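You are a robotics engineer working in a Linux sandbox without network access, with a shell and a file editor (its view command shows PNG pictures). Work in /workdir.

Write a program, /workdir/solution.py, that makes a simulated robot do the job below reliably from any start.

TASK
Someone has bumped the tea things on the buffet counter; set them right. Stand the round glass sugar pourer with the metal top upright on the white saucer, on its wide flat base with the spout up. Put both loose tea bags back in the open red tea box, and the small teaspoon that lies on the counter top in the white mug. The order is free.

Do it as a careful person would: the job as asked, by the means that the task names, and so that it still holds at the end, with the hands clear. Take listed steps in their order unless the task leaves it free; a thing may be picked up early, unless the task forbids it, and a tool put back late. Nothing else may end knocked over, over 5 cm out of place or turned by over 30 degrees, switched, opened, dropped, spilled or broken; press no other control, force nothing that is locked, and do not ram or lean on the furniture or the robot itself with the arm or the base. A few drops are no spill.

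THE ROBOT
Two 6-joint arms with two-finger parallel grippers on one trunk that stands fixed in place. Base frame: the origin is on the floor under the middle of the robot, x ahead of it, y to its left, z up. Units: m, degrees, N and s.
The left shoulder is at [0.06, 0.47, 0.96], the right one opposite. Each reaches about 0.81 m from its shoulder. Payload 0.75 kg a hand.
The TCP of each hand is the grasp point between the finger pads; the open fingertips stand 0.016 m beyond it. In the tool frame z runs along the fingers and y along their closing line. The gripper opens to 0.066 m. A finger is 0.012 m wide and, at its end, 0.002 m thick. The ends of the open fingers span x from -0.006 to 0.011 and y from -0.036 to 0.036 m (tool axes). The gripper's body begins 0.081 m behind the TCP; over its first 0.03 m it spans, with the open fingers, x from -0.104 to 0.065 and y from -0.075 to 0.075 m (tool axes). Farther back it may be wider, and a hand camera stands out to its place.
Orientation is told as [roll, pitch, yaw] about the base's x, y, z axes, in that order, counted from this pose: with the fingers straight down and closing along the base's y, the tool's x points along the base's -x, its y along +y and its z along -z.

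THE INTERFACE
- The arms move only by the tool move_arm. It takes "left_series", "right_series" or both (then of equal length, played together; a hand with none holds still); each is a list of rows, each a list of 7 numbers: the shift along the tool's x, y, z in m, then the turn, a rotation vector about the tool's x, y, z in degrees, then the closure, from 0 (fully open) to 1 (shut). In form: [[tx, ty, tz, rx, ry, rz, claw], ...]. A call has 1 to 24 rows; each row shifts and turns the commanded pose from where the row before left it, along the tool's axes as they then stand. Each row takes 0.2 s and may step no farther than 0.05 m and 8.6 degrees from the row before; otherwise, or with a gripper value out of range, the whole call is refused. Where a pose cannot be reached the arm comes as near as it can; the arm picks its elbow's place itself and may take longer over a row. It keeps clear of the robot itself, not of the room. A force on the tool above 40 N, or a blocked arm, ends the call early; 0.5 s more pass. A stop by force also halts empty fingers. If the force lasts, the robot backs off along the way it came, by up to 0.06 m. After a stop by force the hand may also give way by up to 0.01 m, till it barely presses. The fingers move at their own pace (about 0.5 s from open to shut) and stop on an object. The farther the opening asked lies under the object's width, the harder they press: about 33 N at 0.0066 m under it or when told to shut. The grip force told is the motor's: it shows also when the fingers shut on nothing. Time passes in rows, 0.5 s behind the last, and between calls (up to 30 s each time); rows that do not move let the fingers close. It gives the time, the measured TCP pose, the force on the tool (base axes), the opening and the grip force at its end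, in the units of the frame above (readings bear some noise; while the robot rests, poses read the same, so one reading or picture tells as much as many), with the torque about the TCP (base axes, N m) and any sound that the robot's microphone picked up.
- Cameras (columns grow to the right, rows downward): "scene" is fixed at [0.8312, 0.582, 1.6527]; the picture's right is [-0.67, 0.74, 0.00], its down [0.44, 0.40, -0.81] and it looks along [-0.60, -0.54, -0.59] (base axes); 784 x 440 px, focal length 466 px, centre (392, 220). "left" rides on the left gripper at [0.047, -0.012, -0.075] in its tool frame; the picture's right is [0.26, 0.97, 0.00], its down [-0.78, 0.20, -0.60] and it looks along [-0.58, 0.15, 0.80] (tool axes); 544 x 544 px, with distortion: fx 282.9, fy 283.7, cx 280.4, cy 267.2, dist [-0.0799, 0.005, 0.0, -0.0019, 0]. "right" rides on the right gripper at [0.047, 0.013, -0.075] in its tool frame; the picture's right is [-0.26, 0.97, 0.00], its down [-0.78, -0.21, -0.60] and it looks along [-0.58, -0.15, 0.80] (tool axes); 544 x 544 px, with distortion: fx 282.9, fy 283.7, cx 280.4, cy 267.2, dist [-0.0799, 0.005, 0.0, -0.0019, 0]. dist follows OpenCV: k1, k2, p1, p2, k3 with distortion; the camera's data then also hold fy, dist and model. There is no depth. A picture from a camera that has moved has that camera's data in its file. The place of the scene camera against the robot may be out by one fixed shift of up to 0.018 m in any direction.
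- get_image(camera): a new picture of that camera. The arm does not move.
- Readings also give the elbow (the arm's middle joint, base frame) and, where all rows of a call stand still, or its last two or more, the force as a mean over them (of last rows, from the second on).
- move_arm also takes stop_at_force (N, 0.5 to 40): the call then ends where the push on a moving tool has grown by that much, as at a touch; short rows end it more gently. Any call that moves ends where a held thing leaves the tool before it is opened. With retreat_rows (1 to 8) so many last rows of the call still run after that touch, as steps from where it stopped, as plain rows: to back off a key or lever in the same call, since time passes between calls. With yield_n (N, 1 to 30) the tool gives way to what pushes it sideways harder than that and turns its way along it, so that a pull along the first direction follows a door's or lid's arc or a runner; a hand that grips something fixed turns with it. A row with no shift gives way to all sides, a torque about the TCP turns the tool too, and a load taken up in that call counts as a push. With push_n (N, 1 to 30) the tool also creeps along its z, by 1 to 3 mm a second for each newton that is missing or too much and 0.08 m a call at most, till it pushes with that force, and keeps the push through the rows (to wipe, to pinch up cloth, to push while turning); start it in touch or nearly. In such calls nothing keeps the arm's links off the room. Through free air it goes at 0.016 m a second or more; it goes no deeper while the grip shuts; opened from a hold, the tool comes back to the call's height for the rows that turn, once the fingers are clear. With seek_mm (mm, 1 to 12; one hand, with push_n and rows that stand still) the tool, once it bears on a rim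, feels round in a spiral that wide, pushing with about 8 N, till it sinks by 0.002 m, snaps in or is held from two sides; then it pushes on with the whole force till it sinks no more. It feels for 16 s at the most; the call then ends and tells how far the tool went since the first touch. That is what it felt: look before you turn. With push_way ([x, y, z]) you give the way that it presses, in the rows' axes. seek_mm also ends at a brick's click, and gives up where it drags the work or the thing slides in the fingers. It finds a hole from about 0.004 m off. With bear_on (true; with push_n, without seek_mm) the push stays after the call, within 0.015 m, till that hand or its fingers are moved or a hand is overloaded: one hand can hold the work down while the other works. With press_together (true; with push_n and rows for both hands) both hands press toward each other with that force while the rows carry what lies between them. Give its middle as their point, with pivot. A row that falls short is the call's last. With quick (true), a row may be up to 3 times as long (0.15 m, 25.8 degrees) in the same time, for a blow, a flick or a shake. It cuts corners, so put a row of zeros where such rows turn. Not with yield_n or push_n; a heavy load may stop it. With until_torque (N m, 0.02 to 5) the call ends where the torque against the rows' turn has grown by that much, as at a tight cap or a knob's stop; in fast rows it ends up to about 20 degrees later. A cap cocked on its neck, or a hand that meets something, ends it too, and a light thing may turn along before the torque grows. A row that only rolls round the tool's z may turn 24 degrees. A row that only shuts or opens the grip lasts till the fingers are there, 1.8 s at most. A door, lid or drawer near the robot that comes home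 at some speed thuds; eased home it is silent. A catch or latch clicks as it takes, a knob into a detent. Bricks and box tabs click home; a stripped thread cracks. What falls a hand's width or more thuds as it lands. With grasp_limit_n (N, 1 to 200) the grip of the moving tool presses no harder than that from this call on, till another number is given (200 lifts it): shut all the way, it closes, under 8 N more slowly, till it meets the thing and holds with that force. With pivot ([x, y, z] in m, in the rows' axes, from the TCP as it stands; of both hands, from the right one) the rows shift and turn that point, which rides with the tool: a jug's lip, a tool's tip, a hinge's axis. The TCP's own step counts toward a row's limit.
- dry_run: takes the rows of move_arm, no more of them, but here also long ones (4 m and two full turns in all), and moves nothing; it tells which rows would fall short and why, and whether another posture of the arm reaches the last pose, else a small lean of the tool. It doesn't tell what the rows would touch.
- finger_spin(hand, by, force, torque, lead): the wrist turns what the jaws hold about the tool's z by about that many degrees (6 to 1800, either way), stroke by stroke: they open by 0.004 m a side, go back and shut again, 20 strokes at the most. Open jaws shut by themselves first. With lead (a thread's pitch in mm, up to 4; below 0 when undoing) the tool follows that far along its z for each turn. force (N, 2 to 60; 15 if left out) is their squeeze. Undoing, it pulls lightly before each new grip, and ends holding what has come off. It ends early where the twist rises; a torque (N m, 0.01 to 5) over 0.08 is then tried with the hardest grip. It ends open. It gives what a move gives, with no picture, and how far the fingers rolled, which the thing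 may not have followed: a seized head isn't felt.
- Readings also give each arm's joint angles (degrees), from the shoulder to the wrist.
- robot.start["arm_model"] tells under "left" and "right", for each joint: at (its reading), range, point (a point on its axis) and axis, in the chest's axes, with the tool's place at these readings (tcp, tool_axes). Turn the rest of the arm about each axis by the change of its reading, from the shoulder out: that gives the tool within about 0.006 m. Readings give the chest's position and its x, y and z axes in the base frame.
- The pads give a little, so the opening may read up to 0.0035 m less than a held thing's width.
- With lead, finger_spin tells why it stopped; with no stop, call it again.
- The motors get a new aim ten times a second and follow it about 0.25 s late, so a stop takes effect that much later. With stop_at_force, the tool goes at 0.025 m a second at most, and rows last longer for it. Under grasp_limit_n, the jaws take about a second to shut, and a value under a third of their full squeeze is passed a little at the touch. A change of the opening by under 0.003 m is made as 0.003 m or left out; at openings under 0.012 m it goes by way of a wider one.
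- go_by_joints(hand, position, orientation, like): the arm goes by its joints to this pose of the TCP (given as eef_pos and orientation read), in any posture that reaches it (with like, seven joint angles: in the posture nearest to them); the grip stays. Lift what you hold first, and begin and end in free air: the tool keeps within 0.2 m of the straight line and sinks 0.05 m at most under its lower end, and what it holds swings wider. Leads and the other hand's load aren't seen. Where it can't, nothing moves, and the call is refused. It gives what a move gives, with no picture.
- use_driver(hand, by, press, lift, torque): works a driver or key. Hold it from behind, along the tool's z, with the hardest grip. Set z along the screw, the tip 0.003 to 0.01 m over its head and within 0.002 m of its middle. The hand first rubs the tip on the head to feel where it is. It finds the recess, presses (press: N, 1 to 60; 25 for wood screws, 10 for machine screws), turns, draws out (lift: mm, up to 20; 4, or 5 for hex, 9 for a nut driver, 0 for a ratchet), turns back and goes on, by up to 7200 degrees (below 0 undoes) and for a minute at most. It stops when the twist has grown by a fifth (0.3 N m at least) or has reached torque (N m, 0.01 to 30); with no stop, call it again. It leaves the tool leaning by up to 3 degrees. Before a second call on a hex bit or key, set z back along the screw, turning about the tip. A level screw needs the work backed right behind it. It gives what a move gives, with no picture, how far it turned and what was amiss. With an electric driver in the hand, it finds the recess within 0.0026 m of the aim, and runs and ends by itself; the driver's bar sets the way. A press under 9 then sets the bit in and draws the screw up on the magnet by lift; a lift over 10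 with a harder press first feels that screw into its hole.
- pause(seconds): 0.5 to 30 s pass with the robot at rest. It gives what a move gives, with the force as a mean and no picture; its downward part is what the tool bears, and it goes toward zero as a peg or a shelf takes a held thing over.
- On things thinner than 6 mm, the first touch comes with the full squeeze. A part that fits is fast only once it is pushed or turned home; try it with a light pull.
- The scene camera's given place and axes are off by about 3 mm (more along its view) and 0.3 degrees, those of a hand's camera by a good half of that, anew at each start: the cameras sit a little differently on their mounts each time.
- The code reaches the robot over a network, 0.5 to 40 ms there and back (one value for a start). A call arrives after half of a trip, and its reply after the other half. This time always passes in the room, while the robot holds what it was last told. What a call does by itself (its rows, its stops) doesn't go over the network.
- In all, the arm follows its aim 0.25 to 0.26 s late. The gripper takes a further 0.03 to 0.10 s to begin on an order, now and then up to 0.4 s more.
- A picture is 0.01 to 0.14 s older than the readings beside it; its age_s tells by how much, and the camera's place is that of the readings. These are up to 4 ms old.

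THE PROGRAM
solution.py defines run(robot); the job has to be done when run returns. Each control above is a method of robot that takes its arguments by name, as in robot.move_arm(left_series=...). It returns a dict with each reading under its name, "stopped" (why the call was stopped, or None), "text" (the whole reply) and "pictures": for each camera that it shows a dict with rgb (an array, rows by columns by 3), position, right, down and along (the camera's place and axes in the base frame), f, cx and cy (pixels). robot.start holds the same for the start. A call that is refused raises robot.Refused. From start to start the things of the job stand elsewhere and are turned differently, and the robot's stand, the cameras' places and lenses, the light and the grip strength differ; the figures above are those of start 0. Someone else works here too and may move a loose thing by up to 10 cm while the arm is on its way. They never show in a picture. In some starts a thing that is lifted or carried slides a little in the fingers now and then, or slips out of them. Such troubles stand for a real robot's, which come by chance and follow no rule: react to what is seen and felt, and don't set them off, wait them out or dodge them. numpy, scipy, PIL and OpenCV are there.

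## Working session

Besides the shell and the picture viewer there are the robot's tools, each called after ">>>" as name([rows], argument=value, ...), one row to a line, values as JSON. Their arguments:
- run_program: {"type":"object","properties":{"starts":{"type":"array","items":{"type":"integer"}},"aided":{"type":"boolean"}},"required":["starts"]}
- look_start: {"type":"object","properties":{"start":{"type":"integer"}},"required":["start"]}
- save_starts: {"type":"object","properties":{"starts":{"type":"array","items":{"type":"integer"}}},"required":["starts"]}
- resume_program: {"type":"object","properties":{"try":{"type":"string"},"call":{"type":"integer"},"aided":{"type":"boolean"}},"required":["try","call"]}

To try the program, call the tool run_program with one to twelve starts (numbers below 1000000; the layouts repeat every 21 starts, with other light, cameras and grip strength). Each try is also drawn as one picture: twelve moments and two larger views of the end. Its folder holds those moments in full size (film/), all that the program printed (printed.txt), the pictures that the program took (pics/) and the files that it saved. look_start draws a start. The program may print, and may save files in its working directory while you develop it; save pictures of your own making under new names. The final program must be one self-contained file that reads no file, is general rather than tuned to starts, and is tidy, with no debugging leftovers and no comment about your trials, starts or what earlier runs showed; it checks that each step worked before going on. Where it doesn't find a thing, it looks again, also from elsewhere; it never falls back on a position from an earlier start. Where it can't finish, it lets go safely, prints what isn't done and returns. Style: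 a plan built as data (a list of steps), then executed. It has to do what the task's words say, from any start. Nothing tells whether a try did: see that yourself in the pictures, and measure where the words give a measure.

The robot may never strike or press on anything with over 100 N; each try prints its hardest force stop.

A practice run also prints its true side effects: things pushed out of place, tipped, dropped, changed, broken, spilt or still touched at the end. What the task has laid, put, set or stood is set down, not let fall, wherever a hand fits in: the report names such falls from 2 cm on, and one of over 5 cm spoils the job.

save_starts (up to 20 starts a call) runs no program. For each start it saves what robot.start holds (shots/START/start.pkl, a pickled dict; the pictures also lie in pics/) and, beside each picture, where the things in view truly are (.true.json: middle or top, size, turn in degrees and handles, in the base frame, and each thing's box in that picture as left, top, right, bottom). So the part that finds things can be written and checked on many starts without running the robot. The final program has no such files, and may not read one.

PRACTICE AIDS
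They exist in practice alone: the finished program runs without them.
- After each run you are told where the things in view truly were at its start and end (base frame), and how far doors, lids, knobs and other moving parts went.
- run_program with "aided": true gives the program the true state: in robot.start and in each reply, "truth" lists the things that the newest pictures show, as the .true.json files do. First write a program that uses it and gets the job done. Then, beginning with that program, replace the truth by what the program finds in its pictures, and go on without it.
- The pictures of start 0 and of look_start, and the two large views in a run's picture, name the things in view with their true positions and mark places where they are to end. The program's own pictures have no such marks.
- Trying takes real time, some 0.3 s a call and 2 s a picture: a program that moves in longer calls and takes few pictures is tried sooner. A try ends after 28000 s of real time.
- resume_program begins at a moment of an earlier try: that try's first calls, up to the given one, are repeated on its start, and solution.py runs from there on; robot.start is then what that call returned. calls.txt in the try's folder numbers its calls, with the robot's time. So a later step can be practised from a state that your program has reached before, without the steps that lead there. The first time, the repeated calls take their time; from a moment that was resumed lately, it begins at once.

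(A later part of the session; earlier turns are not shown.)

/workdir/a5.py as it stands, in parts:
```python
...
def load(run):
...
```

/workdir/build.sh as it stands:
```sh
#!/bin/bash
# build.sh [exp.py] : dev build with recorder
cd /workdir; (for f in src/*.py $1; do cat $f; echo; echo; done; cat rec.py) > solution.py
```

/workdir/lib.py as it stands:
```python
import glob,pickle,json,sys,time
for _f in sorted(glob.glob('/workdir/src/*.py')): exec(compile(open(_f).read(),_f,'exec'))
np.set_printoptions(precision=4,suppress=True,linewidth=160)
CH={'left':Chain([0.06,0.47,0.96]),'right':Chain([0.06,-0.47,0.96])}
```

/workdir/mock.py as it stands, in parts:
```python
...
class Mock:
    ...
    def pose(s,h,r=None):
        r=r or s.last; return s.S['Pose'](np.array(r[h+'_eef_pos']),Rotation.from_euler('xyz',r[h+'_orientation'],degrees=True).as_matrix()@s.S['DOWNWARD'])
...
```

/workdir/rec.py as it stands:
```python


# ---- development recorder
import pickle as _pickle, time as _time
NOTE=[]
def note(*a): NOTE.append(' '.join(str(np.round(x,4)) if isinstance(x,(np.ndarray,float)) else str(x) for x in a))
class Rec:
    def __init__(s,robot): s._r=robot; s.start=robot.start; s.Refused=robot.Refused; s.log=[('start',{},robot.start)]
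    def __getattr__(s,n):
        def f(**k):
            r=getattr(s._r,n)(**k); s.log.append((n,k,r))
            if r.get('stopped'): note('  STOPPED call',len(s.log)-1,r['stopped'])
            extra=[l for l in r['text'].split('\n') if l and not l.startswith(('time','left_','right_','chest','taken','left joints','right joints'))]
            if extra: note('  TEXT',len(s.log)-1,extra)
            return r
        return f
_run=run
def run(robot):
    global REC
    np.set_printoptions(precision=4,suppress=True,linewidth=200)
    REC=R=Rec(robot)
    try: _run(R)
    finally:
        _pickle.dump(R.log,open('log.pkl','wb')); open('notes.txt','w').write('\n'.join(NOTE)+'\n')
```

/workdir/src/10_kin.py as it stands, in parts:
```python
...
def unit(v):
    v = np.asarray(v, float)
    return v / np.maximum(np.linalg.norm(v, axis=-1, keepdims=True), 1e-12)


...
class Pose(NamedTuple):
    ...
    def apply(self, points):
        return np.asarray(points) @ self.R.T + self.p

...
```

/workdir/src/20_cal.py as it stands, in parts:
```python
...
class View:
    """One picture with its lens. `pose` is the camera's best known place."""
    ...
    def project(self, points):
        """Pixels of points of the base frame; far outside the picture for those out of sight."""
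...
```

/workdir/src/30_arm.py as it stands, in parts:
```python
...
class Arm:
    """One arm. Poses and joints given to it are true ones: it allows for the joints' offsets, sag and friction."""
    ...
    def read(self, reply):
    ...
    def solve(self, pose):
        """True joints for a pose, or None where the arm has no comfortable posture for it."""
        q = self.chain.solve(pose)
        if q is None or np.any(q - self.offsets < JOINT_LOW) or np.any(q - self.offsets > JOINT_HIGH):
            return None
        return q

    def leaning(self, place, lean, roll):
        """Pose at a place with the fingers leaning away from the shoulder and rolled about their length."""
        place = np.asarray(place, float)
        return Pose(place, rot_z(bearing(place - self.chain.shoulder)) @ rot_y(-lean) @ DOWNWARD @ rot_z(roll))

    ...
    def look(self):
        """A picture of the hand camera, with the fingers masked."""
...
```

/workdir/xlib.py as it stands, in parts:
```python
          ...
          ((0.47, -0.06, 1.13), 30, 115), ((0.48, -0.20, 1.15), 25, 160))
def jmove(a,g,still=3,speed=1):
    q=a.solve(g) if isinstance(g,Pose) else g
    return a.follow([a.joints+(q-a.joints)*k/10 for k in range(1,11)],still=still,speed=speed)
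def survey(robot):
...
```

```bash
cd /workdir; cat > t3.py <<'E'
from lib import *
S=pickle.load(open('runs/011_start0/hand.pkl','rb'))
# orthographic-like resampling on planes through the tool axis
out=[]
for rgb,(p,R),f,c,d in S:
    v=View(dict(rgb=rgb,f=f[0],fy=f[1],cx=c[0],cy=c[1],dist=d,position=p,right=R[:,0],down=R[:,1],along=R[:,2]))
    n=unit(p*[1,1,0]); h=np.cross([0,0,1],n); print(p,h)
    a,b=np.meshgrid(np.arange(-.15,.15,.0008),np.arange(-.26,.03,.0008))
    px=v.project(a[...,None]*h+b[...,None]*[0,0,1]).astype(np.float32)
    im=cv2.remap(rgb,px[...,0],px[...,1],cv2.INTER_CUBIC); im=(255*(im/255.)**0.55).astype(np.uint8)
    for k in np.arange(-.15,.15,.05): x=int((k+.15)/.0008); im[::4,x]=(0,255,0)
    for k in np.arange(-.25,.03,.05): y=int((k+.26)/.0008); im[y,::4]=(0,255,0)
    cv2.putText(im,'right=%.2f,%.2f cam z %.2f d %.2f'%(h[0],h[1],p[2],np.hypot(*p[:2])),(3,14),0,.45,(255,255,0),1)
    out.append(im[...,::-1])
out.append(out[0]*0)
cv2.imwrite('pics/m.png',np.vstack([np.hstack(out[:4]),np.hstack(out[4:])]))
E
python t3.py
```

```text
[-0.1176 -0.3339 -0.0472] [ 0.9432 -0.3322  0.    ]
[-0.3176 -0.1582 -0.04  ] [ 0.4458 -0.8951  0.    ]
[-0.3346  0.1148 -0.0553] [-0.3245 -0.9459  0.    ]
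[-0.1548  0.3203 -0.0443] [-0.9004 -0.4351  0.    ]
[ 0.1151  0.3352 -0.0461] [-0.9458  0.3247  0.    ]
[ 0.3204  0.1548 -0.0419] [-0.435   0.9004  0.    ]
[ 0.3355 -0.1155 -0.0442] [ 0.3255  0.9456 -0.    ]
```

View /workdir/pics/m.png

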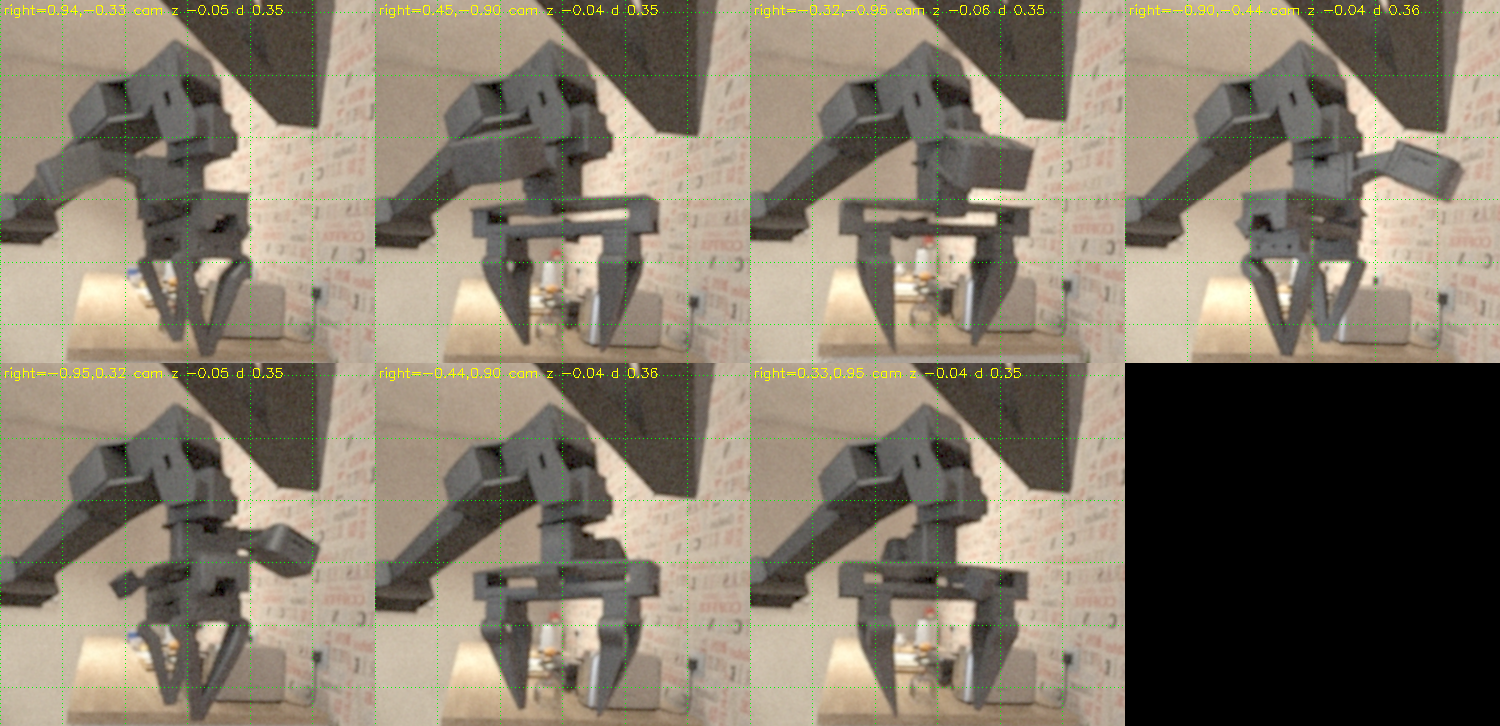

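```bash
cd /workdir
cat > t4.py <<'E'
from lib import *
from mock import Mock
log=pickle.load(open('runs/009_start0/log.pkl','rb'))
M=Mock(globals(),log,0); a=Arm(M,'right'); v=a.look()
cv2.imwrite('pics/m.png',np.where(v.free[...,None],v.rgb,v.rgb//2+[0,100,0]).astype(np.uint8)[...,::-1])
X,Y=np.meshgrid(np.arange(.2,.76,.02),np.arange(-.46,.47,.02)); P=np.stack([X,Y,0*X+.9],-1).reshape(-1,3)
W=np.exp(-np.maximum(0,np.abs(P[:,0]-.45)-.17)**2/.06**2-np.maximum(0,np.abs(P[:,1])-.33)**2/.08**2)
C=[]
for x,y,z,lean,roll in itertools.product(np.arange(.24,.53,.04),np.arange(-.42,.05,.06),(1.14,1.18,1.22),range(-15,61,15),range(-150,151,30)):
    g=a.leaning((x,y,z),lean,roll); q=a.solve(g)
    if q is None or q[2]<45 or q[4]>116: continue
    if g.apply([[-.125,0,-.13],[0,.075,-.08],[0,-.075,-.08]])[:,0].max()>.56: continue
    if g.apply([[-.125,0,-.1],[.065,0,-.08]])[:,2].min()<1.13: continue
    v.pose=g@a.mount; rows=[]
    for m in (1,-1):
        Q=P*[1,m,1]; px=v.project(Q).round().astype(int); ok=(px>=4).all(1)&(px<540).all(1); ok[ok]=v.free[px[ok,1],px[ok,0]]
        d=(v.pose.p-Q)*[1,m,1]; dist=np.linalg.norm(d,axis=1); d/=dist[:,None]
        w=ok*np.clip(0.36/dist,0,1)**2*np.clip((d[:,2]-.35)/.3,0,1)
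        dirs=unit([[0,0,1],[.6,0,1],[-.6,0,1],[0,.6,1],[0,-.6,1]])
        k=np.exp((d@dirs.T-1)/0.06); k/=k.sum(1,keepdims=True); rows.append(w[:,None]*k)
    C.append(((round(x,2),round(y,2),z),lean,roll,q,(rows[0]+rows[1]).astype(np.float32)))
print(len(C)); A=np.array([c[4] for c in C])
def val(T): return ((1-np.exp(-2*T)).sum(-1)*0.5+2*(1-np.exp(-T.sum(-1)/1.5)))@W
S=[]
for it in range(7*4):
    if len(S)==7: S.pop(0)
    T=A[S].sum(0) if S else 0*A[0]; S.append(int(val(A+T).argmax()))
for k in sorted(S,key=lambda k:C[k][2]): print(np.array(C[k][0]),C[k][1:3],C[k][3].round())
print(A[S].sum((0,2)).reshape(X.shape)[::4,::3].round(1))
E
time python t4.py
```

```text
7193
[ 0.52 -0.36  1.14] (15, -150) [  13.   16.   55.   -0.   95. -150.]
[ 0.52 -0.18  1.14] (30, -150) [  32.   20.   52.   -0.   78. -150.]
[ 0.44 -0.42  1.14] (45, -150) [   7.  -22.  108.    0.   49. -150.]
[ 0.24 -0.18  1.14] (45, 120) [ 58. -30. 114.  -0.  51. 120.]
[0.4  0.   1.18] (45, 150) [ 54.  19.  52.   0.  64. 150.]
[ 0.52 -0.18  1.14] (30, 150) [ 32.  20.  52.  -0.  78. 150.]
[ 0.24 -0.18  1.18] (60, 150) [ 58. -36. 118.   0.  38. 150.]
[[0.5 1.6 1.6 2.2 1.9 2.7 3.4 2.5 1.  0.8]
 [2.1 3.7 4.7 3.8 4.1 5.  4.3 3.1 2.4 1.1]
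 [3.6 3.9 5.8 5.9 5.7 5.6 5.7 4.4 3.6 1.1]
 [4.4 4.8 6.1 6.2 6.2 5.8 6.2 5.2 4.4 2.9]
 [4.  4.8 6.7 6.7 6.4 6.7 5.8 4.5 4.5 3.7]
 [4.3 4.5 7.1 7.4 7.  6.6 6.4 4.8 3.9 3.7]
 [4.4 4.8 6.2 7.9 7.8 6.7 6.  4.9 4.4 2.7]
 [4.2 5.2 5.8 5.8 6.5 6.4 6.1 4.6 4.5 3.7]
 [3.8 4.8 6.1 6.6 6.3 6.5 5.6 4.3 4.4 2.9]
 [3.7 4.6 6.  6.1 5.9 5.8 6.  5.1 3.4 2.8]
 [3.  3.8 5.  5.6 5.4 5.4 5.5 4.2 3.4 1.2]
 [1.4 1.9 2.6 2.5 2.4 3.7 3.9 2.6 1.  0.8]]
real	0m18.095s
user	0m18.425s
sys	0m2.604s
```

View /workdir/pics/m.png

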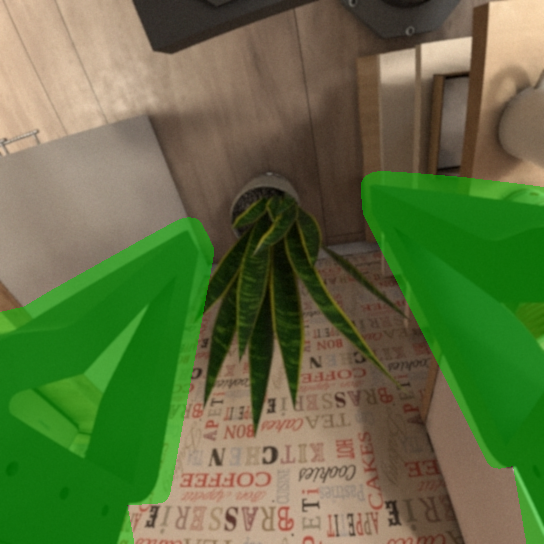

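```bash
cd /workdir; python - <<'E'
s=open('xlib.py').read()
a=s.index('SURVEY'); b=s.index('def jmove')
s='''SURVEY = (((0.42, -0.38, 1.15), 40, -150), ((0.50, -0.20, 1.15), 25, -150), ((0.38, -0.12, 1.15), 20, -70),
          ((0.32, -0.16, 1.15), 5, 30), ((0.25, -0.18, 1.16), 50, 130), ((0.40, 0.0, 1.18), 45, 150),
          ((0.50, -0.20, 1.15), 30, 150))
'''+s[b:]
open('xlib.py','w').write(s)
E
cat > exp.py <<'E'
def run(robot):
    arms,cal=survey(robot)
E
./build.sh "xlib.py exp.py"; python mock.py 009_start0 0 2>&1 | cut -c1-120 | tail -4
```

```text
  File "/workdir/mock.py", line 37, in f
    assert np.linalg.norm(w[:3])<=.05 and np.linalg.norm(w[3:6])<=8.6 and 0<=w[6]<=1,w
           ^^^^^^^^^^^^^^^^^^^^^^^^^^^^^^^^^^^^^^^^^^^^^^^^^^^^^^^^^^^^^^^^^^^^^^^^^
AssertionError: [0.012451231741594793, -0.021760887775957846, 0.0005591790526668916, 1.832837317232899, 1.91069610777961
```

>>> run_program(starts=[21,22,23,24,25,26,27,28,29,30,31], aided=true)

```text
start 21: the program ran to its end; ended at 73 s after 34 calls; force stops 0; side effects: none; picture: runs/012_start21/film.png
truly, at the start (base frame, m): sugar pourer middle [0.464, -0.062, 0.931], turned 169.0 degrees; saucer middle [0.36, 0.022, 0.91], turned -93.0 degrees; tea bag middle [0.324, 0.167, 0.905], turned 35.0 degrees; tea box middle [0.577, 0.189, 0.939], turned 104.0 degrees; tea bag middle [0.311, 0.308, 0.905], turned -61.0 degrees; teaspoon middle [0.337, -0.109, 0.907], turned -177.0 degrees; mug middle [0.338, -0.206, 0.947], turned -179.0 degrees; walnut half middle [0.422, 0.511, 0.975], turned -88.0 degrees; walnut half middle [0.413, 0.514, 0.962], turned -170.0 degrees; prune middle [0.407, 0.404, 0.957], turned -153.0 degrees; walnut half middle [0.411, 0.563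, 0.965], turned -108.0 degrees; walnut half middle [0.41, 0.582, 0.974], turned -179.0 degrees; walnut half middle [0.416, 0.524, 0.949], turned 116.0 degrees; prune middle [0.39, 0.382, 0.948], turned -114.0 degrees; walnut half middle [0.437, 0.555, 0.969], turned 123.0 degrees; walnut half middle [0.435, 0.536, 0.96], turned -51.0 degrees
truly, at the end (base frame, m): sugar pourer middle [0.464, -0.062, 0.931], turned 169.0 degrees; saucer middle [0.36, 0.022, 0.91], turned -93.0 degrees; tea bag middle [0.324, 0.167, 0.905], turned 35.0 degrees; tea box middle [0.577, 0.189, 0.939], turned 104.0 degrees; tea bag middle [0.311, 0.308, 0.905], turned -61.0 degrees; teaspoon middle [0.337, -0.109, 0.907], turned -177.0 degrees; mug middle [0.338, -0.206, 0.947], turned -179.0 degrees; walnut half middle [0.422, 0.511, 0.975], turned -88.0 degrees; walnut half middle [0.413, 0.514, 0.962], turned -170.0 degrees; prune middle [0.407, 0.404, 0.957], turned -153.0 degrees; walnut half middle [0.411, 0.563, 0.965], turned -108.0 degrees; walnut half middle [0.41, 0.582, 0.974], turned -179.0 degrees; prune middle [0.39, 0.382, 0.948], turned -114.0 degrees; walnut half middle [0.437, 0.555, 0.969], turned 123.0 degrees; walnut half middle [0.435, 0.536, 0.96], turned -51.0 degrees; walnut half middle [0.449, 0.505, 0.962], turned -177.0 degrees

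start 22: the program ran to its end; ended at 73 s after 34 calls; force stops 0; side effects: none; picture: runs/012_start22/film.png
truly, at the start (base frame, m): sugar pourer middle [0.468, -0.023, 0.931], turned 178.0 degrees; saucer middle [0.32, 0.047, 0.91], turned -83.0 degrees; tea bag middle [0.316, 0.196, 0.905], turned -81.0 degrees; tea box middle [0.452, 0.129, 0.939], turned 95.0 degrees; tea bag middle [0.262, 0.29, 0.905], turned 85.0 degrees; teaspoon middle [0.349, -0.069, 0.907], turned 4.0 degrees; mug middle [0.317, -0.186, 0.947], turned 85.0 degrees; walnut half middle [0.337, 0.535, 0.975], turned -79.0 degrees; prune middle [0.339, 0.428, 0.957], turned -144.0 degrees; walnut half middle [0.328, 0.538, 0.962], turned -161.0 degrees; walnut half middle [0.364, 0.534, 0.962], turned -168.0 degrees; walnut half middle [0.397, 0.537, 0.975], turned 97.0 degrees; walnut half middle [0.385, 0.566, 0.981], turned 38.0 degrees; walnut half middle [0.373, 0.552, 0.968], turned 77.0 degrees; prune middle [0.364, 0.448, 0.95], turned -172.0 degrees; prune middle [0.326, 0.404, 0.948], turned -105.0 degrees
truly, at the end (base frame, m): sugar pourer middle [0.468, -0.023, 0.931], turned 178.0 degrees; saucer middle [0.32, 0.047, 0.91], turned -83.0 degrees; tea bag middle [0.316, 0.196, 0.905], turned -81.0 degrees; tea box middle [0.452, 0.129, 0.939], turned 95.0 degrees; tea bag middle [0.262, 0.29, 0.905], turned 85.0 degrees; teaspoon middle [0.349, -0.069, 0.907], turned 4.0 degrees; mug middle [0.317, -0.186, 0.947], turned 85.0 degrees; walnut half middle [0.337, 0.535, 0.975], turned -79.0 degrees; prune middle [0.339, 0.428, 0.957], turned -144.0 degrees; walnut half middle [0.328, 0.538, 0.962], turned -161.0 degrees; walnut half middle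 [0.364, 0.534, 0.962], turned -168.0 degrees; walnut half middle [0.397, 0.537, 0.975], turned 97.0 degrees; walnut half middle [0.385, 0.566, 0.981], turned 38.0 degrees; walnut half middle [0.373, 0.552, 0.968], turned 77.0 degrees; prune middle [0.364, 0.448, 0.95], turned -172.0 degrees; prune middle [0.326, 0.404, 0.948], turned -105.0 degrees

start 23: the program ran to its end; ended at 73 s after 34 calls; force stops 0; side effects: none; picture: runs/012_start23/film.png
truly, at the start (base frame, m): sugar pourer middle [0.577, -0.141, 0.931], turned -180.0 degrees; saucer middle [0.423, -0.068, 0.91], turned 114.0 degrees; tea bag middle [0.497, 0.074, 0.905], turned -88.0 degrees; tea box middle [0.63, 0.093, 0.939], turned -78.0 degrees; tea bag middle [0.348, 0.25, 0.905], turned 78.0 degrees; teaspoon middle [0.459, -0.19, 0.907], turned 6.0 degrees; mug middle [0.487, -0.281, 0.947], turned 150.0 degrees; walnut half middle [0.402, 0.481, 0.974], turned -168.0 degrees; walnut half middle [0.411, 0.518, 0.977], turned -148.0 degrees; walnut half middle [0.407, 0.463, 0.965], turned -98.0 degrees; walnut half middle [0.397, 0.558, 0.978], turned 29.0 degrees; walnut half middle [0.403, 0.509, 0.965], turned -5.0 degrees; walnut half middle [0.421, 0.543, 0.979], turned 29.0 degrees; walnut half middle [0.438, 0.533, 0.986], turned -53.0 degrees; walnut half middle [0.428, 0.414, 0.975], turned -77.0 degrees; walnut half middle [0.434, 0.459, 0.969], turned 134.0 degrees
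truly, at the end (base frame, m): sugar pourer middle [0.577, -0.141, 0.931], turned -180.0 degrees; saucer middle [0.423, -0.068, 0.91], turned 114.0 degrees; tea bag middle [0.497, 0.074, 0.905], turned -88.0 degrees; tea box middle [0.63, 0.093, 0.939], turned -78.0 degrees; tea bag middle [0.348, 0.25, 0.905], turned 78.0 degrees; teaspoon middle [0.459, -0.19, 0.907], turned 6.0 degrees; mug middle [0.487, -0.281, 0.947], turned 150.0 degrees; walnut half middle [0.402, 0.481, 0.974], turned -168.0 degrees; walnut half middle [0.411, 0.518, 0.977], turned -148.0 degrees; walnut half middle [0.407, 0.463, 0.965], turned -98.0 degrees; walnut half middle [0.397, 0.558, 0.978], turned 29.0 degrees; walnut half middle [0.403, 0.509, 0.965], turned -5.0 degrees; walnut half middle [0.421, 0.543, 0.979], turned 29.0 degrees; walnut half middle [0.438, 0.533, 0.986], turned -53.0 degrees; walnut half middle [0.428, 0.414, 0.975], turned -77.0 degrees; walnut half middle [0.434, 0.459, 0.969], turned 134.0 degrees

start 24: the program ran to its end; ended at 72 s after 34 calls; force stops 0; side effects: none; picture: runs/012_start24/film.png
truly, at the start (base frame, m): sugar pourer middle [0.551, -0.077, 0.93], turned 150.0 degrees; saucer middle [0.461, 0.016, 0.91], turned 170.0 degrees; tea bag middle [0.425, 0.139, 0.905], turned -106.0 degrees; tea box middle [0.552, 0.136, 0.939], turned -6.0 degrees; tea bag middle [0.382, 0.232, 0.905], turned 62.0 degrees; teaspoon middle [0.429, -0.13, 0.907], turned -2.0 degrees; mug middle [0.414, -0.219, 0.947], turned -96.0 degrees; walnut half middle [0.503, 0.497, 0.975], turned -89.0 degrees; walnut half middle [0.494, 0.5, 0.962], turned -171.0 degrees; walnut half middle [0.492, 0.568, 0.974], turned -180.0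 degrees; walnut half middle [0.492, 0.549, 0.965], turned -110.0 degrees; prune middle [0.485, 0.39, 0.957], turned -154.0 degrees; prune middle [0.468, 0.369, 0.948], turned -115.0 degrees; walnut half middle [0.497, 0.51, 0.949], turned 115.0 degrees; walnut half middle [0.498, 0.544, 0.951], turned 87.0 degrees; prune middle [0.487, 0.398, 0.941], turned -164.0 degrees
truly, at the end (base frame, m): sugar pourer middle [0.551, -0.077, 0.93], turned 150.0 degrees; saucer middle [0.461, 0.016, 0.91], turned 170.0 degrees; tea bag middle [0.425, 0.139, 0.905], turned -106.0 degrees; tea box middle [0.552, 0.136, 0.939], turned -6.0 degrees; tea bag middle [0.382, 0.232, 0.905], turned 62.0 degrees; teaspoon middle [0.429, -0.13, 0.907], turned -2.0 degrees; mug middle [0.414, -0.219, 0.947], turned -96.0 degrees; walnut half middle [0.503, 0.497, 0.975], turned -89.0 degrees; walnut half middle [0.494, 0.5, 0.962], turned -171.0 degrees; walnut half middle [0.492, 0.568, 0.974], turned -180.0 degrees; walnut half middle [0.492, 0.549, 0.965], turned -110.0 degrees; prune middle [0.485, 0.39, 0.957], turned -154.0 degrees; prune middle [0.468, 0.369, 0.948], turned -115.0 degrees; walnut half middle [0.498, 0.544, 0.951], turned 87.0 degrees; walnut half middle [0.519, 0.54, 0.969], turned 122.0 degrees; prune middle [0.487, 0.398, 0.941], turned -164.0 degrees

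start 25: the program ran to its end; ended at 72 s after 34 calls; force stops 0; side effects: none; picture: runs/012_start25/film.png
truly, at the start (base frame, m): sugar pourer middle [0.534, -0.085, 0.931], turned 169.0 degrees; saucer middle [0.392, 0.02, 0.91], turned 177.0 degrees; tea bag middle [0.419, 0.14, 0.905], turned 179.0 degrees; tea box middle [0.552, 0.128, 0.939], turned -5.0 degrees; tea bag middle [0.382, 0.233, 0.905], turned -103.0 degrees; teaspoon middle [0.433, -0.106, 0.907], turned 180.0 degrees; mug middle [0.363, -0.201, 0.947], turned 31.0 degrees; walnut half middle [0.5, 0.488, 0.975], turned -89.0 degrees; walnut half middle [0.491, 0.492, 0.962], turned -170.0 degrees; walnut half middle [0.488, 0.56, 0.974], turned -179.0 degrees; walnut half middle [0.489, 0.541, 0.965], turned -109.0 degrees; prune middle [0.483, 0.382, 0.957], turned -154.0 degrees; walnut half middle [0.494, 0.501, 0.949], turned 116.0 degrees; prune middle [0.466, 0.36, 0.948], turned -115.0 degrees; walnut half middle [0.494, 0.535, 0.951], turned 88.0 degrees; walnut half middle [0.515, 0.532, 0.969], turned 123.0 degrees
truly, at the end (base frame, m): sugar pourer middle [0.534, -0.085, 0.931], turned 169.0 degrees; saucer middle [0.392, 0.02, 0.91], turned 177.0 degrees; tea bag middle [0.419, 0.14, 0.905], turned 179.0 degrees; tea box middle [0.552, 0.128, 0.939], turned -5.0 degrees; tea bag middle [0.382, 0.233, 0.905], turned -103.0 degrees; teaspoon middle [0.433, -0.106, 0.907], turned 180.0 degrees; mug middle [0.363, -0.201, 0.947], turned 31.0 degrees; walnut half middle [0.5, 0.488, 0.975], turned -89.0 degrees; walnut half middle [0.491, 0.492, 0.962], turned -170.0 degrees; walnut half middle [0.488, 0.56, 0.974], turned -179.0 degrees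; walnut half middle [0.489, 0.541, 0.965], turned -109.0 degrees; prune middle [0.483, 0.382, 0.957], turned -154.0 degrees; walnut half middle [0.494, 0.535, 0.951], turned 88.0 degrees; prune middle [0.466, 0.36, 0.948], turned -115.0 degrees; walnut half middle [0.515, 0.532, 0.969], turned 123.0 degrees; walnut half middle [0.513, 0.513, 0.96], turned -52.0 degrees

start 26: the program ran to its end; ended at 72 s after 34 calls; force stops 0; side effects: none; picture: runs/012_start26/film.png
truly, at the start (base frame, m): sugar pourer middle [0.591, -0.181, 0.931], turned 170.0 degrees; saucer middle [0.439, -0.096, 0.91], turned -96.0 degrees; tea bag middle [0.469, 0.055, 0.905], turned 67.0 degrees; tea box middle [0.604, 0.032, 0.939], turned -4.0 degrees; tea bag middle [0.444, 0.258, 0.905], turned 18.0 degrees; teaspoon middle [0.467, -0.208, 0.907], turned -4.0 degrees; mug middle [0.429, -0.313, 0.947], turned -143.0 degrees; walnut half middle [0.53, 0.462, 0.974], turned -178.0 degrees; walnut half middle [0.531, 0.444, 0.965], turned -108.0 degrees; walnut half middle [0.535, 0.489, 0.965], turned -15.0 degrees; walnut half middle [0.545, 0.496, 0.977], turned -158.0 degrees; walnut half middle [0.539, 0.539, 0.978], turned 18.0 degrees; walnut half middle [0.543, 0.391, 0.975], turned -87.0 degrees; walnut half middle [0.534, 0.395, 0.962], turned -169.0 degrees; walnut half middle [0.544, 0.529, 0.965], turned 143.0 degrees; walnut half middle [0.536, 0.438, 0.951], turned 89.0 degrees
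truly, at the end (base frame, m): sugar pourer middle [0.591, -0.181, 0.931], turned 170.0 degrees; saucer middle [0.439, -0.096, 0.91], turned -96.0 degrees; tea bag middle [0.469, 0.055, 0.905], turned 67.0 degrees; tea box middle [0.604, 0.032, 0.939], turned -4.0 degrees; tea bag middle [0.444, 0.258, 0.905], turned 18.0 degrees; teaspoon middle [0.467, -0.208, 0.907], turned -4.0 degrees; mug middle [0.429, -0.313, 0.947], turned -143.0 degrees; walnut half middle [0.53, 0.462, 0.974], turned -178.0 degrees; walnut half middle [0.531, 0.444, 0.965], turned -108.0 degrees; walnut half middle [0.535, 0.489, 0.965], turned -15.0 degrees; walnut half middle [0.545, 0.496, 0.977], turned -158.0 degrees; walnut half middle [0.539, 0.539, 0.978], turned 18.0 degrees; walnut half middle [0.543, 0.391, 0.975], turned -87.0 degrees; walnut half middle [0.534, 0.395, 0.962], turned -169.0 degrees; walnut half middle [0.544, 0.529, 0.965], turned 143.0 degrees; walnut half middle [0.536, 0.438, 0.951], turned 89.0 degrees

start 27: the program ran to its end; ended at 73 s after 34 calls; force stops 0; side effects: none; picture: runs/012_start27/film.png
truly, at the start (base frame, m): sugar pourer middle [0.561, -0.204, 0.931], turned 172.0 degrees; saucer middle [0.406, -0.133, 0.91], turned 85.0 degrees; tea bag middle [0.398, 0.006, 0.905], turned 60.0 degrees; tea box middle [0.534, 0.008, 0.939], turned 4.0 degrees; tea bag middle [0.345, 0.198, 0.905], turned 46.0 degrees; teaspoon middle [0.468, -0.271, 0.907], turned 13.0 degrees; mug middle [0.408, -0.383, 0.947], turned -10.0 degrees; walnut half middle [0.398, 0.501, 0.978], turned 27.0 degrees; walnut half middle [0.411, 0.46, 0.977], turned -150.0 degrees; walnut half middle [0.4, 0.424, 0.974], turned -170.0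 degrees; walnut half middle [0.422, 0.485, 0.979], turned 27.0 degrees; walnut half middle [0.401, 0.451, 0.965], turned -7.0 degrees; walnut half middle [0.438, 0.474, 0.986], turned -56.0 degrees; walnut half middle [0.405, 0.492, 0.965], turned 151.0 degrees; walnut half middle [0.404, 0.405, 0.965], turned -100.0 degrees; walnut half middle [0.407, 0.447, 0.949], turned 62.0 degrees
truly, at the end (base frame, m): sugar pourer middle [0.561, -0.204, 0.931], turned 172.0 degrees; saucer middle [0.406, -0.133, 0.91], turned 85.0 degrees; tea bag middle [0.398, 0.006, 0.905], turned 60.0 degrees; tea box middle [0.534, 0.008, 0.939], turned 4.0 degrees; tea bag middle [0.345, 0.198, 0.905], turned 46.0 degrees; teaspoon middle [0.468, -0.271, 0.907], turned 13.0 degrees; mug middle [0.408, -0.383, 0.947], turned -10.0 degrees; walnut half middle [0.398, 0.501, 0.978], turned 27.0 degrees; walnut half middle [0.411, 0.46, 0.977], turned -150.0 degrees; walnut half middle [0.4, 0.424, 0.974], turned -170.0 degrees; walnut half middle [0.422, 0.485, 0.979], turned 27.0 degrees; walnut half middle [0.401, 0.451, 0.965], turned -7.0 degrees; walnut half middle [0.438, 0.474, 0.986], turned -56.0 degrees; walnut half middle [0.405, 0.492, 0.965], turned 151.0 degrees; walnut half middle [0.404, 0.405, 0.965], turned -100.0 degrees; walnut half middle [0.407, 0.447, 0.949], turned 62.0 degrees

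start 28: the program ran to its end; ended at 74 s after 34 calls; force stops 0; side effects: none; picture: runs/012_start28/film.png
truly, at the start (base frame, m): sugar pourer middle [0.516, -0.011, 0.931], turned -180.0 degrees; saucer middle [0.383, 0.076, 0.91], turned -178.0 degrees; tea bag middle [0.358, 0.201, 0.905], turned 8.0 degrees; tea box middle [0.582, 0.217, 0.939], turned -176.0 degrees; tea bag middle [0.296, 0.327, 0.905], turned 162.0 degrees; teaspoon middle [0.399, -0.061, 0.907], turned 6.0 degrees; mug middle [0.455, -0.173, 0.947], turned -76.0 degrees; walnut half middle [0.367, 0.543, 0.975], turned -77.0 degrees; prune middle [0.371, 0.435, 0.957], turned -142.0 degrees; walnut half middle [0.357, 0.545, 0.962], turned -159.0 degrees; prune middle [0.36, 0.411, 0.948], turned -103.0 degrees; prune middle [0.396, 0.456, 0.95], turned -171.0 degrees; walnut half middle [0.394, 0.543, 0.962], turned -166.0 degrees; prune middle [0.372, 0.443, 0.941], turned -152.0 degrees; walnut half middle [0.401, 0.56, 0.968], turned 79.0 degrees; walnut half middle [0.358, 0.554, 0.949], turned 127.0 degrees
truly, at the end (base frame, m): sugar pourer middle [0.516, -0.011, 0.931], turned -180.0 degrees; saucer middle [0.383, 0.076, 0.91], turned -178.0 degrees; tea bag middle [0.358, 0.201, 0.905], turned 8.0 degrees; tea box middle [0.582, 0.217, 0.939], turned -176.0 degrees; tea bag middle [0.296, 0.327, 0.905], turned 162.0 degrees; teaspoon middle [0.399, -0.061, 0.907], turned 6.0 degrees; mug middle [0.455, -0.173, 0.947], turned -76.0 degrees; walnut half middle [0.367, 0.543, 0.975], turned -77.0 degrees; prune middle [0.371, 0.435, 0.957], turned -142.0 degrees; walnut half middle [0.357, 0.545, 0.962], turned -159.0 degrees; prune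 middle [0.36, 0.411, 0.948], turned -103.0 degrees; prune middle [0.396, 0.456, 0.95], turned -171.0 degrees; walnut half middle [0.394, 0.543, 0.962], turned -166.0 degrees; prune middle [0.372, 0.443, 0.941], turned -152.0 degrees; walnut half middle [0.401, 0.56, 0.968], turned 79.0 degrees; walnut half middle [0.345, 0.592, 0.965], turned -97.0 degrees

start 29: the program ran to its end; ended at 73 s after 34 calls; force stops 0; side effects: none; picture: runs/012_start29/film.png
truly, at the start (base frame, m): sugar pourer middle [0.575, -0.198, 0.93], turned -22.0 degrees; saucer middle [0.412, -0.113, 0.91], turned 5.0 degrees; tea bag middle [0.337, 0.072, 0.905], turned 81.0 degrees; tea box middle [0.517, 0.028, 0.939], turned -1.0 degrees; tea bag middle [0.34, 0.251, 0.905], turned -19.0 degrees; teaspoon middle [0.325, -0.308, 0.907], turned -94.0 degrees; mug middle [0.417, -0.347, 0.947], turned -175.0 degrees; walnut half middle [0.422, 0.454, 0.974], turned -175.0 degrees; walnut half middle [0.435, 0.488, 0.977], turned -156.0 degrees; walnut half middle [0.427, 0.531, 0.978], turned 21.0 degrees; walnut half middle [0.425, 0.481, 0.965], turned -12.0 degrees; walnut half middle [0.424, 0.435, 0.965], turned -105.0 degrees; walnut half middle [0.449, 0.513, 0.979], turned 21.0 degrees; walnut half middle [0.463, 0.5, 0.986], turned -61.0 degrees; walnut half middle [0.432, 0.521, 0.965], turned 145.0 degrees; walnut half middle [0.451, 0.428, 0.969], turned 127.0 degrees
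truly, at the end (base frame, m): sugar pourer middle [0.575, -0.198, 0.93], turned -22.0 degrees; saucer middle [0.412, -0.113, 0.91], turned 5.0 degrees; tea bag middle [0.337, 0.072, 0.905], turned 81.0 degrees; tea box middle [0.517, 0.028, 0.939], turned -1.0 degrees; tea bag middle [0.34, 0.251, 0.905], turned -19.0 degrees; teaspoon middle [0.325, -0.308, 0.907], turned -94.0 degrees; mug middle [0.417, -0.347, 0.947], turned -175.0 degrees; walnut half middle [0.422, 0.454, 0.974], turned -175.0 degrees; walnut half middle [0.435, 0.488, 0.977], turned -156.0 degrees; walnut half middle [0.427, 0.531, 0.978], turned 21.0 degrees; walnut half middle [0.425, 0.481, 0.965], turned -12.0 degrees; walnut half middle [0.424, 0.435, 0.965], turned -105.0 degrees; walnut half middle [0.449, 0.513, 0.979], turned 21.0 degrees; walnut half middle [0.463, 0.5, 0.986], turned -61.0 degrees; walnut half middle [0.432, 0.521, 0.965], turned 145.0 degrees; walnut half middle [0.451, 0.428, 0.969], turned 127.0 degrees

start 30: the program ran to its end; ended at 72 s after 34 calls; force stops 0; side effects: none; picture: runs/012_start30/film.png
truly, at the start (base frame, m): sugar pourer middle [0.583, -0.133, 0.931], turned 14.0 degrees; saucer middle [0.447, -0.041, 0.91], turned -179.0 degrees; tea bag middle [0.421, 0.101, 0.905], turned -66.0 degrees; tea box middle [0.632, 0.084, 0.939], turned -3.0 degrees; tea bag middle [0.389, 0.276, 0.905], turned -147.0 degrees; teaspoon middle [0.42, -0.13, 0.907], turned -152.0 degrees; mug middle [0.443, -0.282, 0.947], turned -77.0 degrees; walnut half middle [0.472, 0.511, 0.974], turned -176.0 degrees; walnut half middle [0.474, 0.492, 0.965], turned -105.0 degrees; walnut half middle [0.488, 0.44, 0.975], turned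 -85.0 degrees; walnut half middle [0.479, 0.443, 0.962], turned -167.0 degrees; walnut half middle [0.486, 0.545, 0.977], turned -156.0 degrees; walnut half middle [0.476, 0.538, 0.965], turned -13.0 degrees; walnut half middle [0.479, 0.486, 0.951], turned 92.0 degrees; walnut half middle [0.501, 0.484, 0.969], turned 126.0 degrees; walnut half middle [0.481, 0.452, 0.949], turned 119.0 degrees
truly, at the end (base frame, m): sugar pourer middle [0.583, -0.133, 0.931], turned 14.0 degrees; saucer middle [0.447, -0.041, 0.91], turned -179.0 degrees; tea bag middle [0.421, 0.101, 0.905], turned -66.0 degrees; tea box middle [0.632, 0.084, 0.939], turned -3.0 degrees; tea bag middle [0.389, 0.276, 0.905], turned -147.0 degrees; teaspoon middle [0.42, -0.13, 0.907], turned -152.0 degrees; mug middle [0.443, -0.282, 0.947], turned -77.0 degrees; walnut half middle [0.472, 0.511, 0.974], turned -176.0 degrees; walnut half middle [0.474, 0.492, 0.965], turned -105.0 degrees; walnut half middle [0.488, 0.44, 0.975], turned -85.0 degrees; walnut half middle [0.479, 0.443, 0.962], turned -167.0 degrees; walnut half middle [0.486, 0.545, 0.977], turned -156.0 degrees; walnut half middle [0.476, 0.538, 0.965], turned -13.0 degrees; walnut half middle [0.479, 0.486, 0.951], turned 92.0 degrees; walnut half middle [0.501, 0.484, 0.969], turned 126.0 degrees; walnut half middle [0.477, 0.587, 0.978], turned 21.0 degrees

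start 31: the program ran to its end; ended at 74 s after 34 calls; force stops 0; side effects: none; picture: runs/012_start31/film.png
truly, at the start (base frame, m): sugar pourer middle [0.477, 0.008, 0.931], turned 177.0 degrees; saucer middle [0.329, 0.076, 0.91], turned 10.0 degrees; tea bag middle [0.306, 0.209, 0.905], turned -106.0 degrees; tea box middle [0.464, 0.221, 0.939], turned 3.0 degrees; tea bag middle [0.274, 0.39, 0.905], turned -70.0 degrees; teaspoon middle [0.357, -0.035, 0.907], turned 3.0 degrees; mug middle [0.385, -0.163, 0.947], turned -34.0 degrees; prune middle [0.358, 0.461, 0.957], turned -146.0 degrees; walnut half middle [0.359, 0.569, 0.975], turned -80.0 degrees; prune middle [0.345, 0.438, 0.948], turned -106.0 degrees; prune middle [0.384, 0.481, 0.95], turned -174.0 degrees; prune middle [0.359, 0.469, 0.941], turned -155.0 degrees; walnut half middle [0.35, 0.572, 0.962], turned -162.0 degrees; prune middle [0.398, 0.461, 0.948], turned 178.0 degrees; prune middle [0.42, 0.47, 0.956], turned -178.0 degrees; walnut half middle [0.386, 0.567, 0.962], turned -169.0 degrees
truly, at the end (base frame, m): sugar pourer middle [0.477, 0.008, 0.931], turned 177.0 degrees; saucer middle [0.329, 0.076, 0.91], turned 10.0 degrees; tea bag middle [0.306, 0.209, 0.905], turned -106.0 degrees; tea box middle [0.464, 0.221, 0.939], turned 3.0 degrees; tea bag middle [0.274, 0.39, 0.905], turned -70.0 degrees; teaspoon middle [0.357, -0.035, 0.907], turned 3.0 degrees; mug middle [0.385, -0.163, 0.947], turned -34.0 degrees; prune middle [0.358, 0.461, 0.957], turned -146.0 degrees; walnut half middle [0.359, 0.569, 0.975], turned -80.0 degrees; prune middle [0.345, 0.438, 0.948], turned -106.0 degrees; prune middle [0.384, 0.481, 0.95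], turned -174.0 degrees; prune middle [0.359, 0.469, 0.941], turned -155.0 degrees; walnut half middle [0.35, 0.572, 0.962], turned -162.0 degrees; prune middle [0.398, 0.461, 0.948], turned 178.0 degrees; prune middle [0.42, 0.47, 0.956], turned -178.0 degrees; walnut half middle [0.386, 0.567, 0.962], turned -169.0 degrees
```

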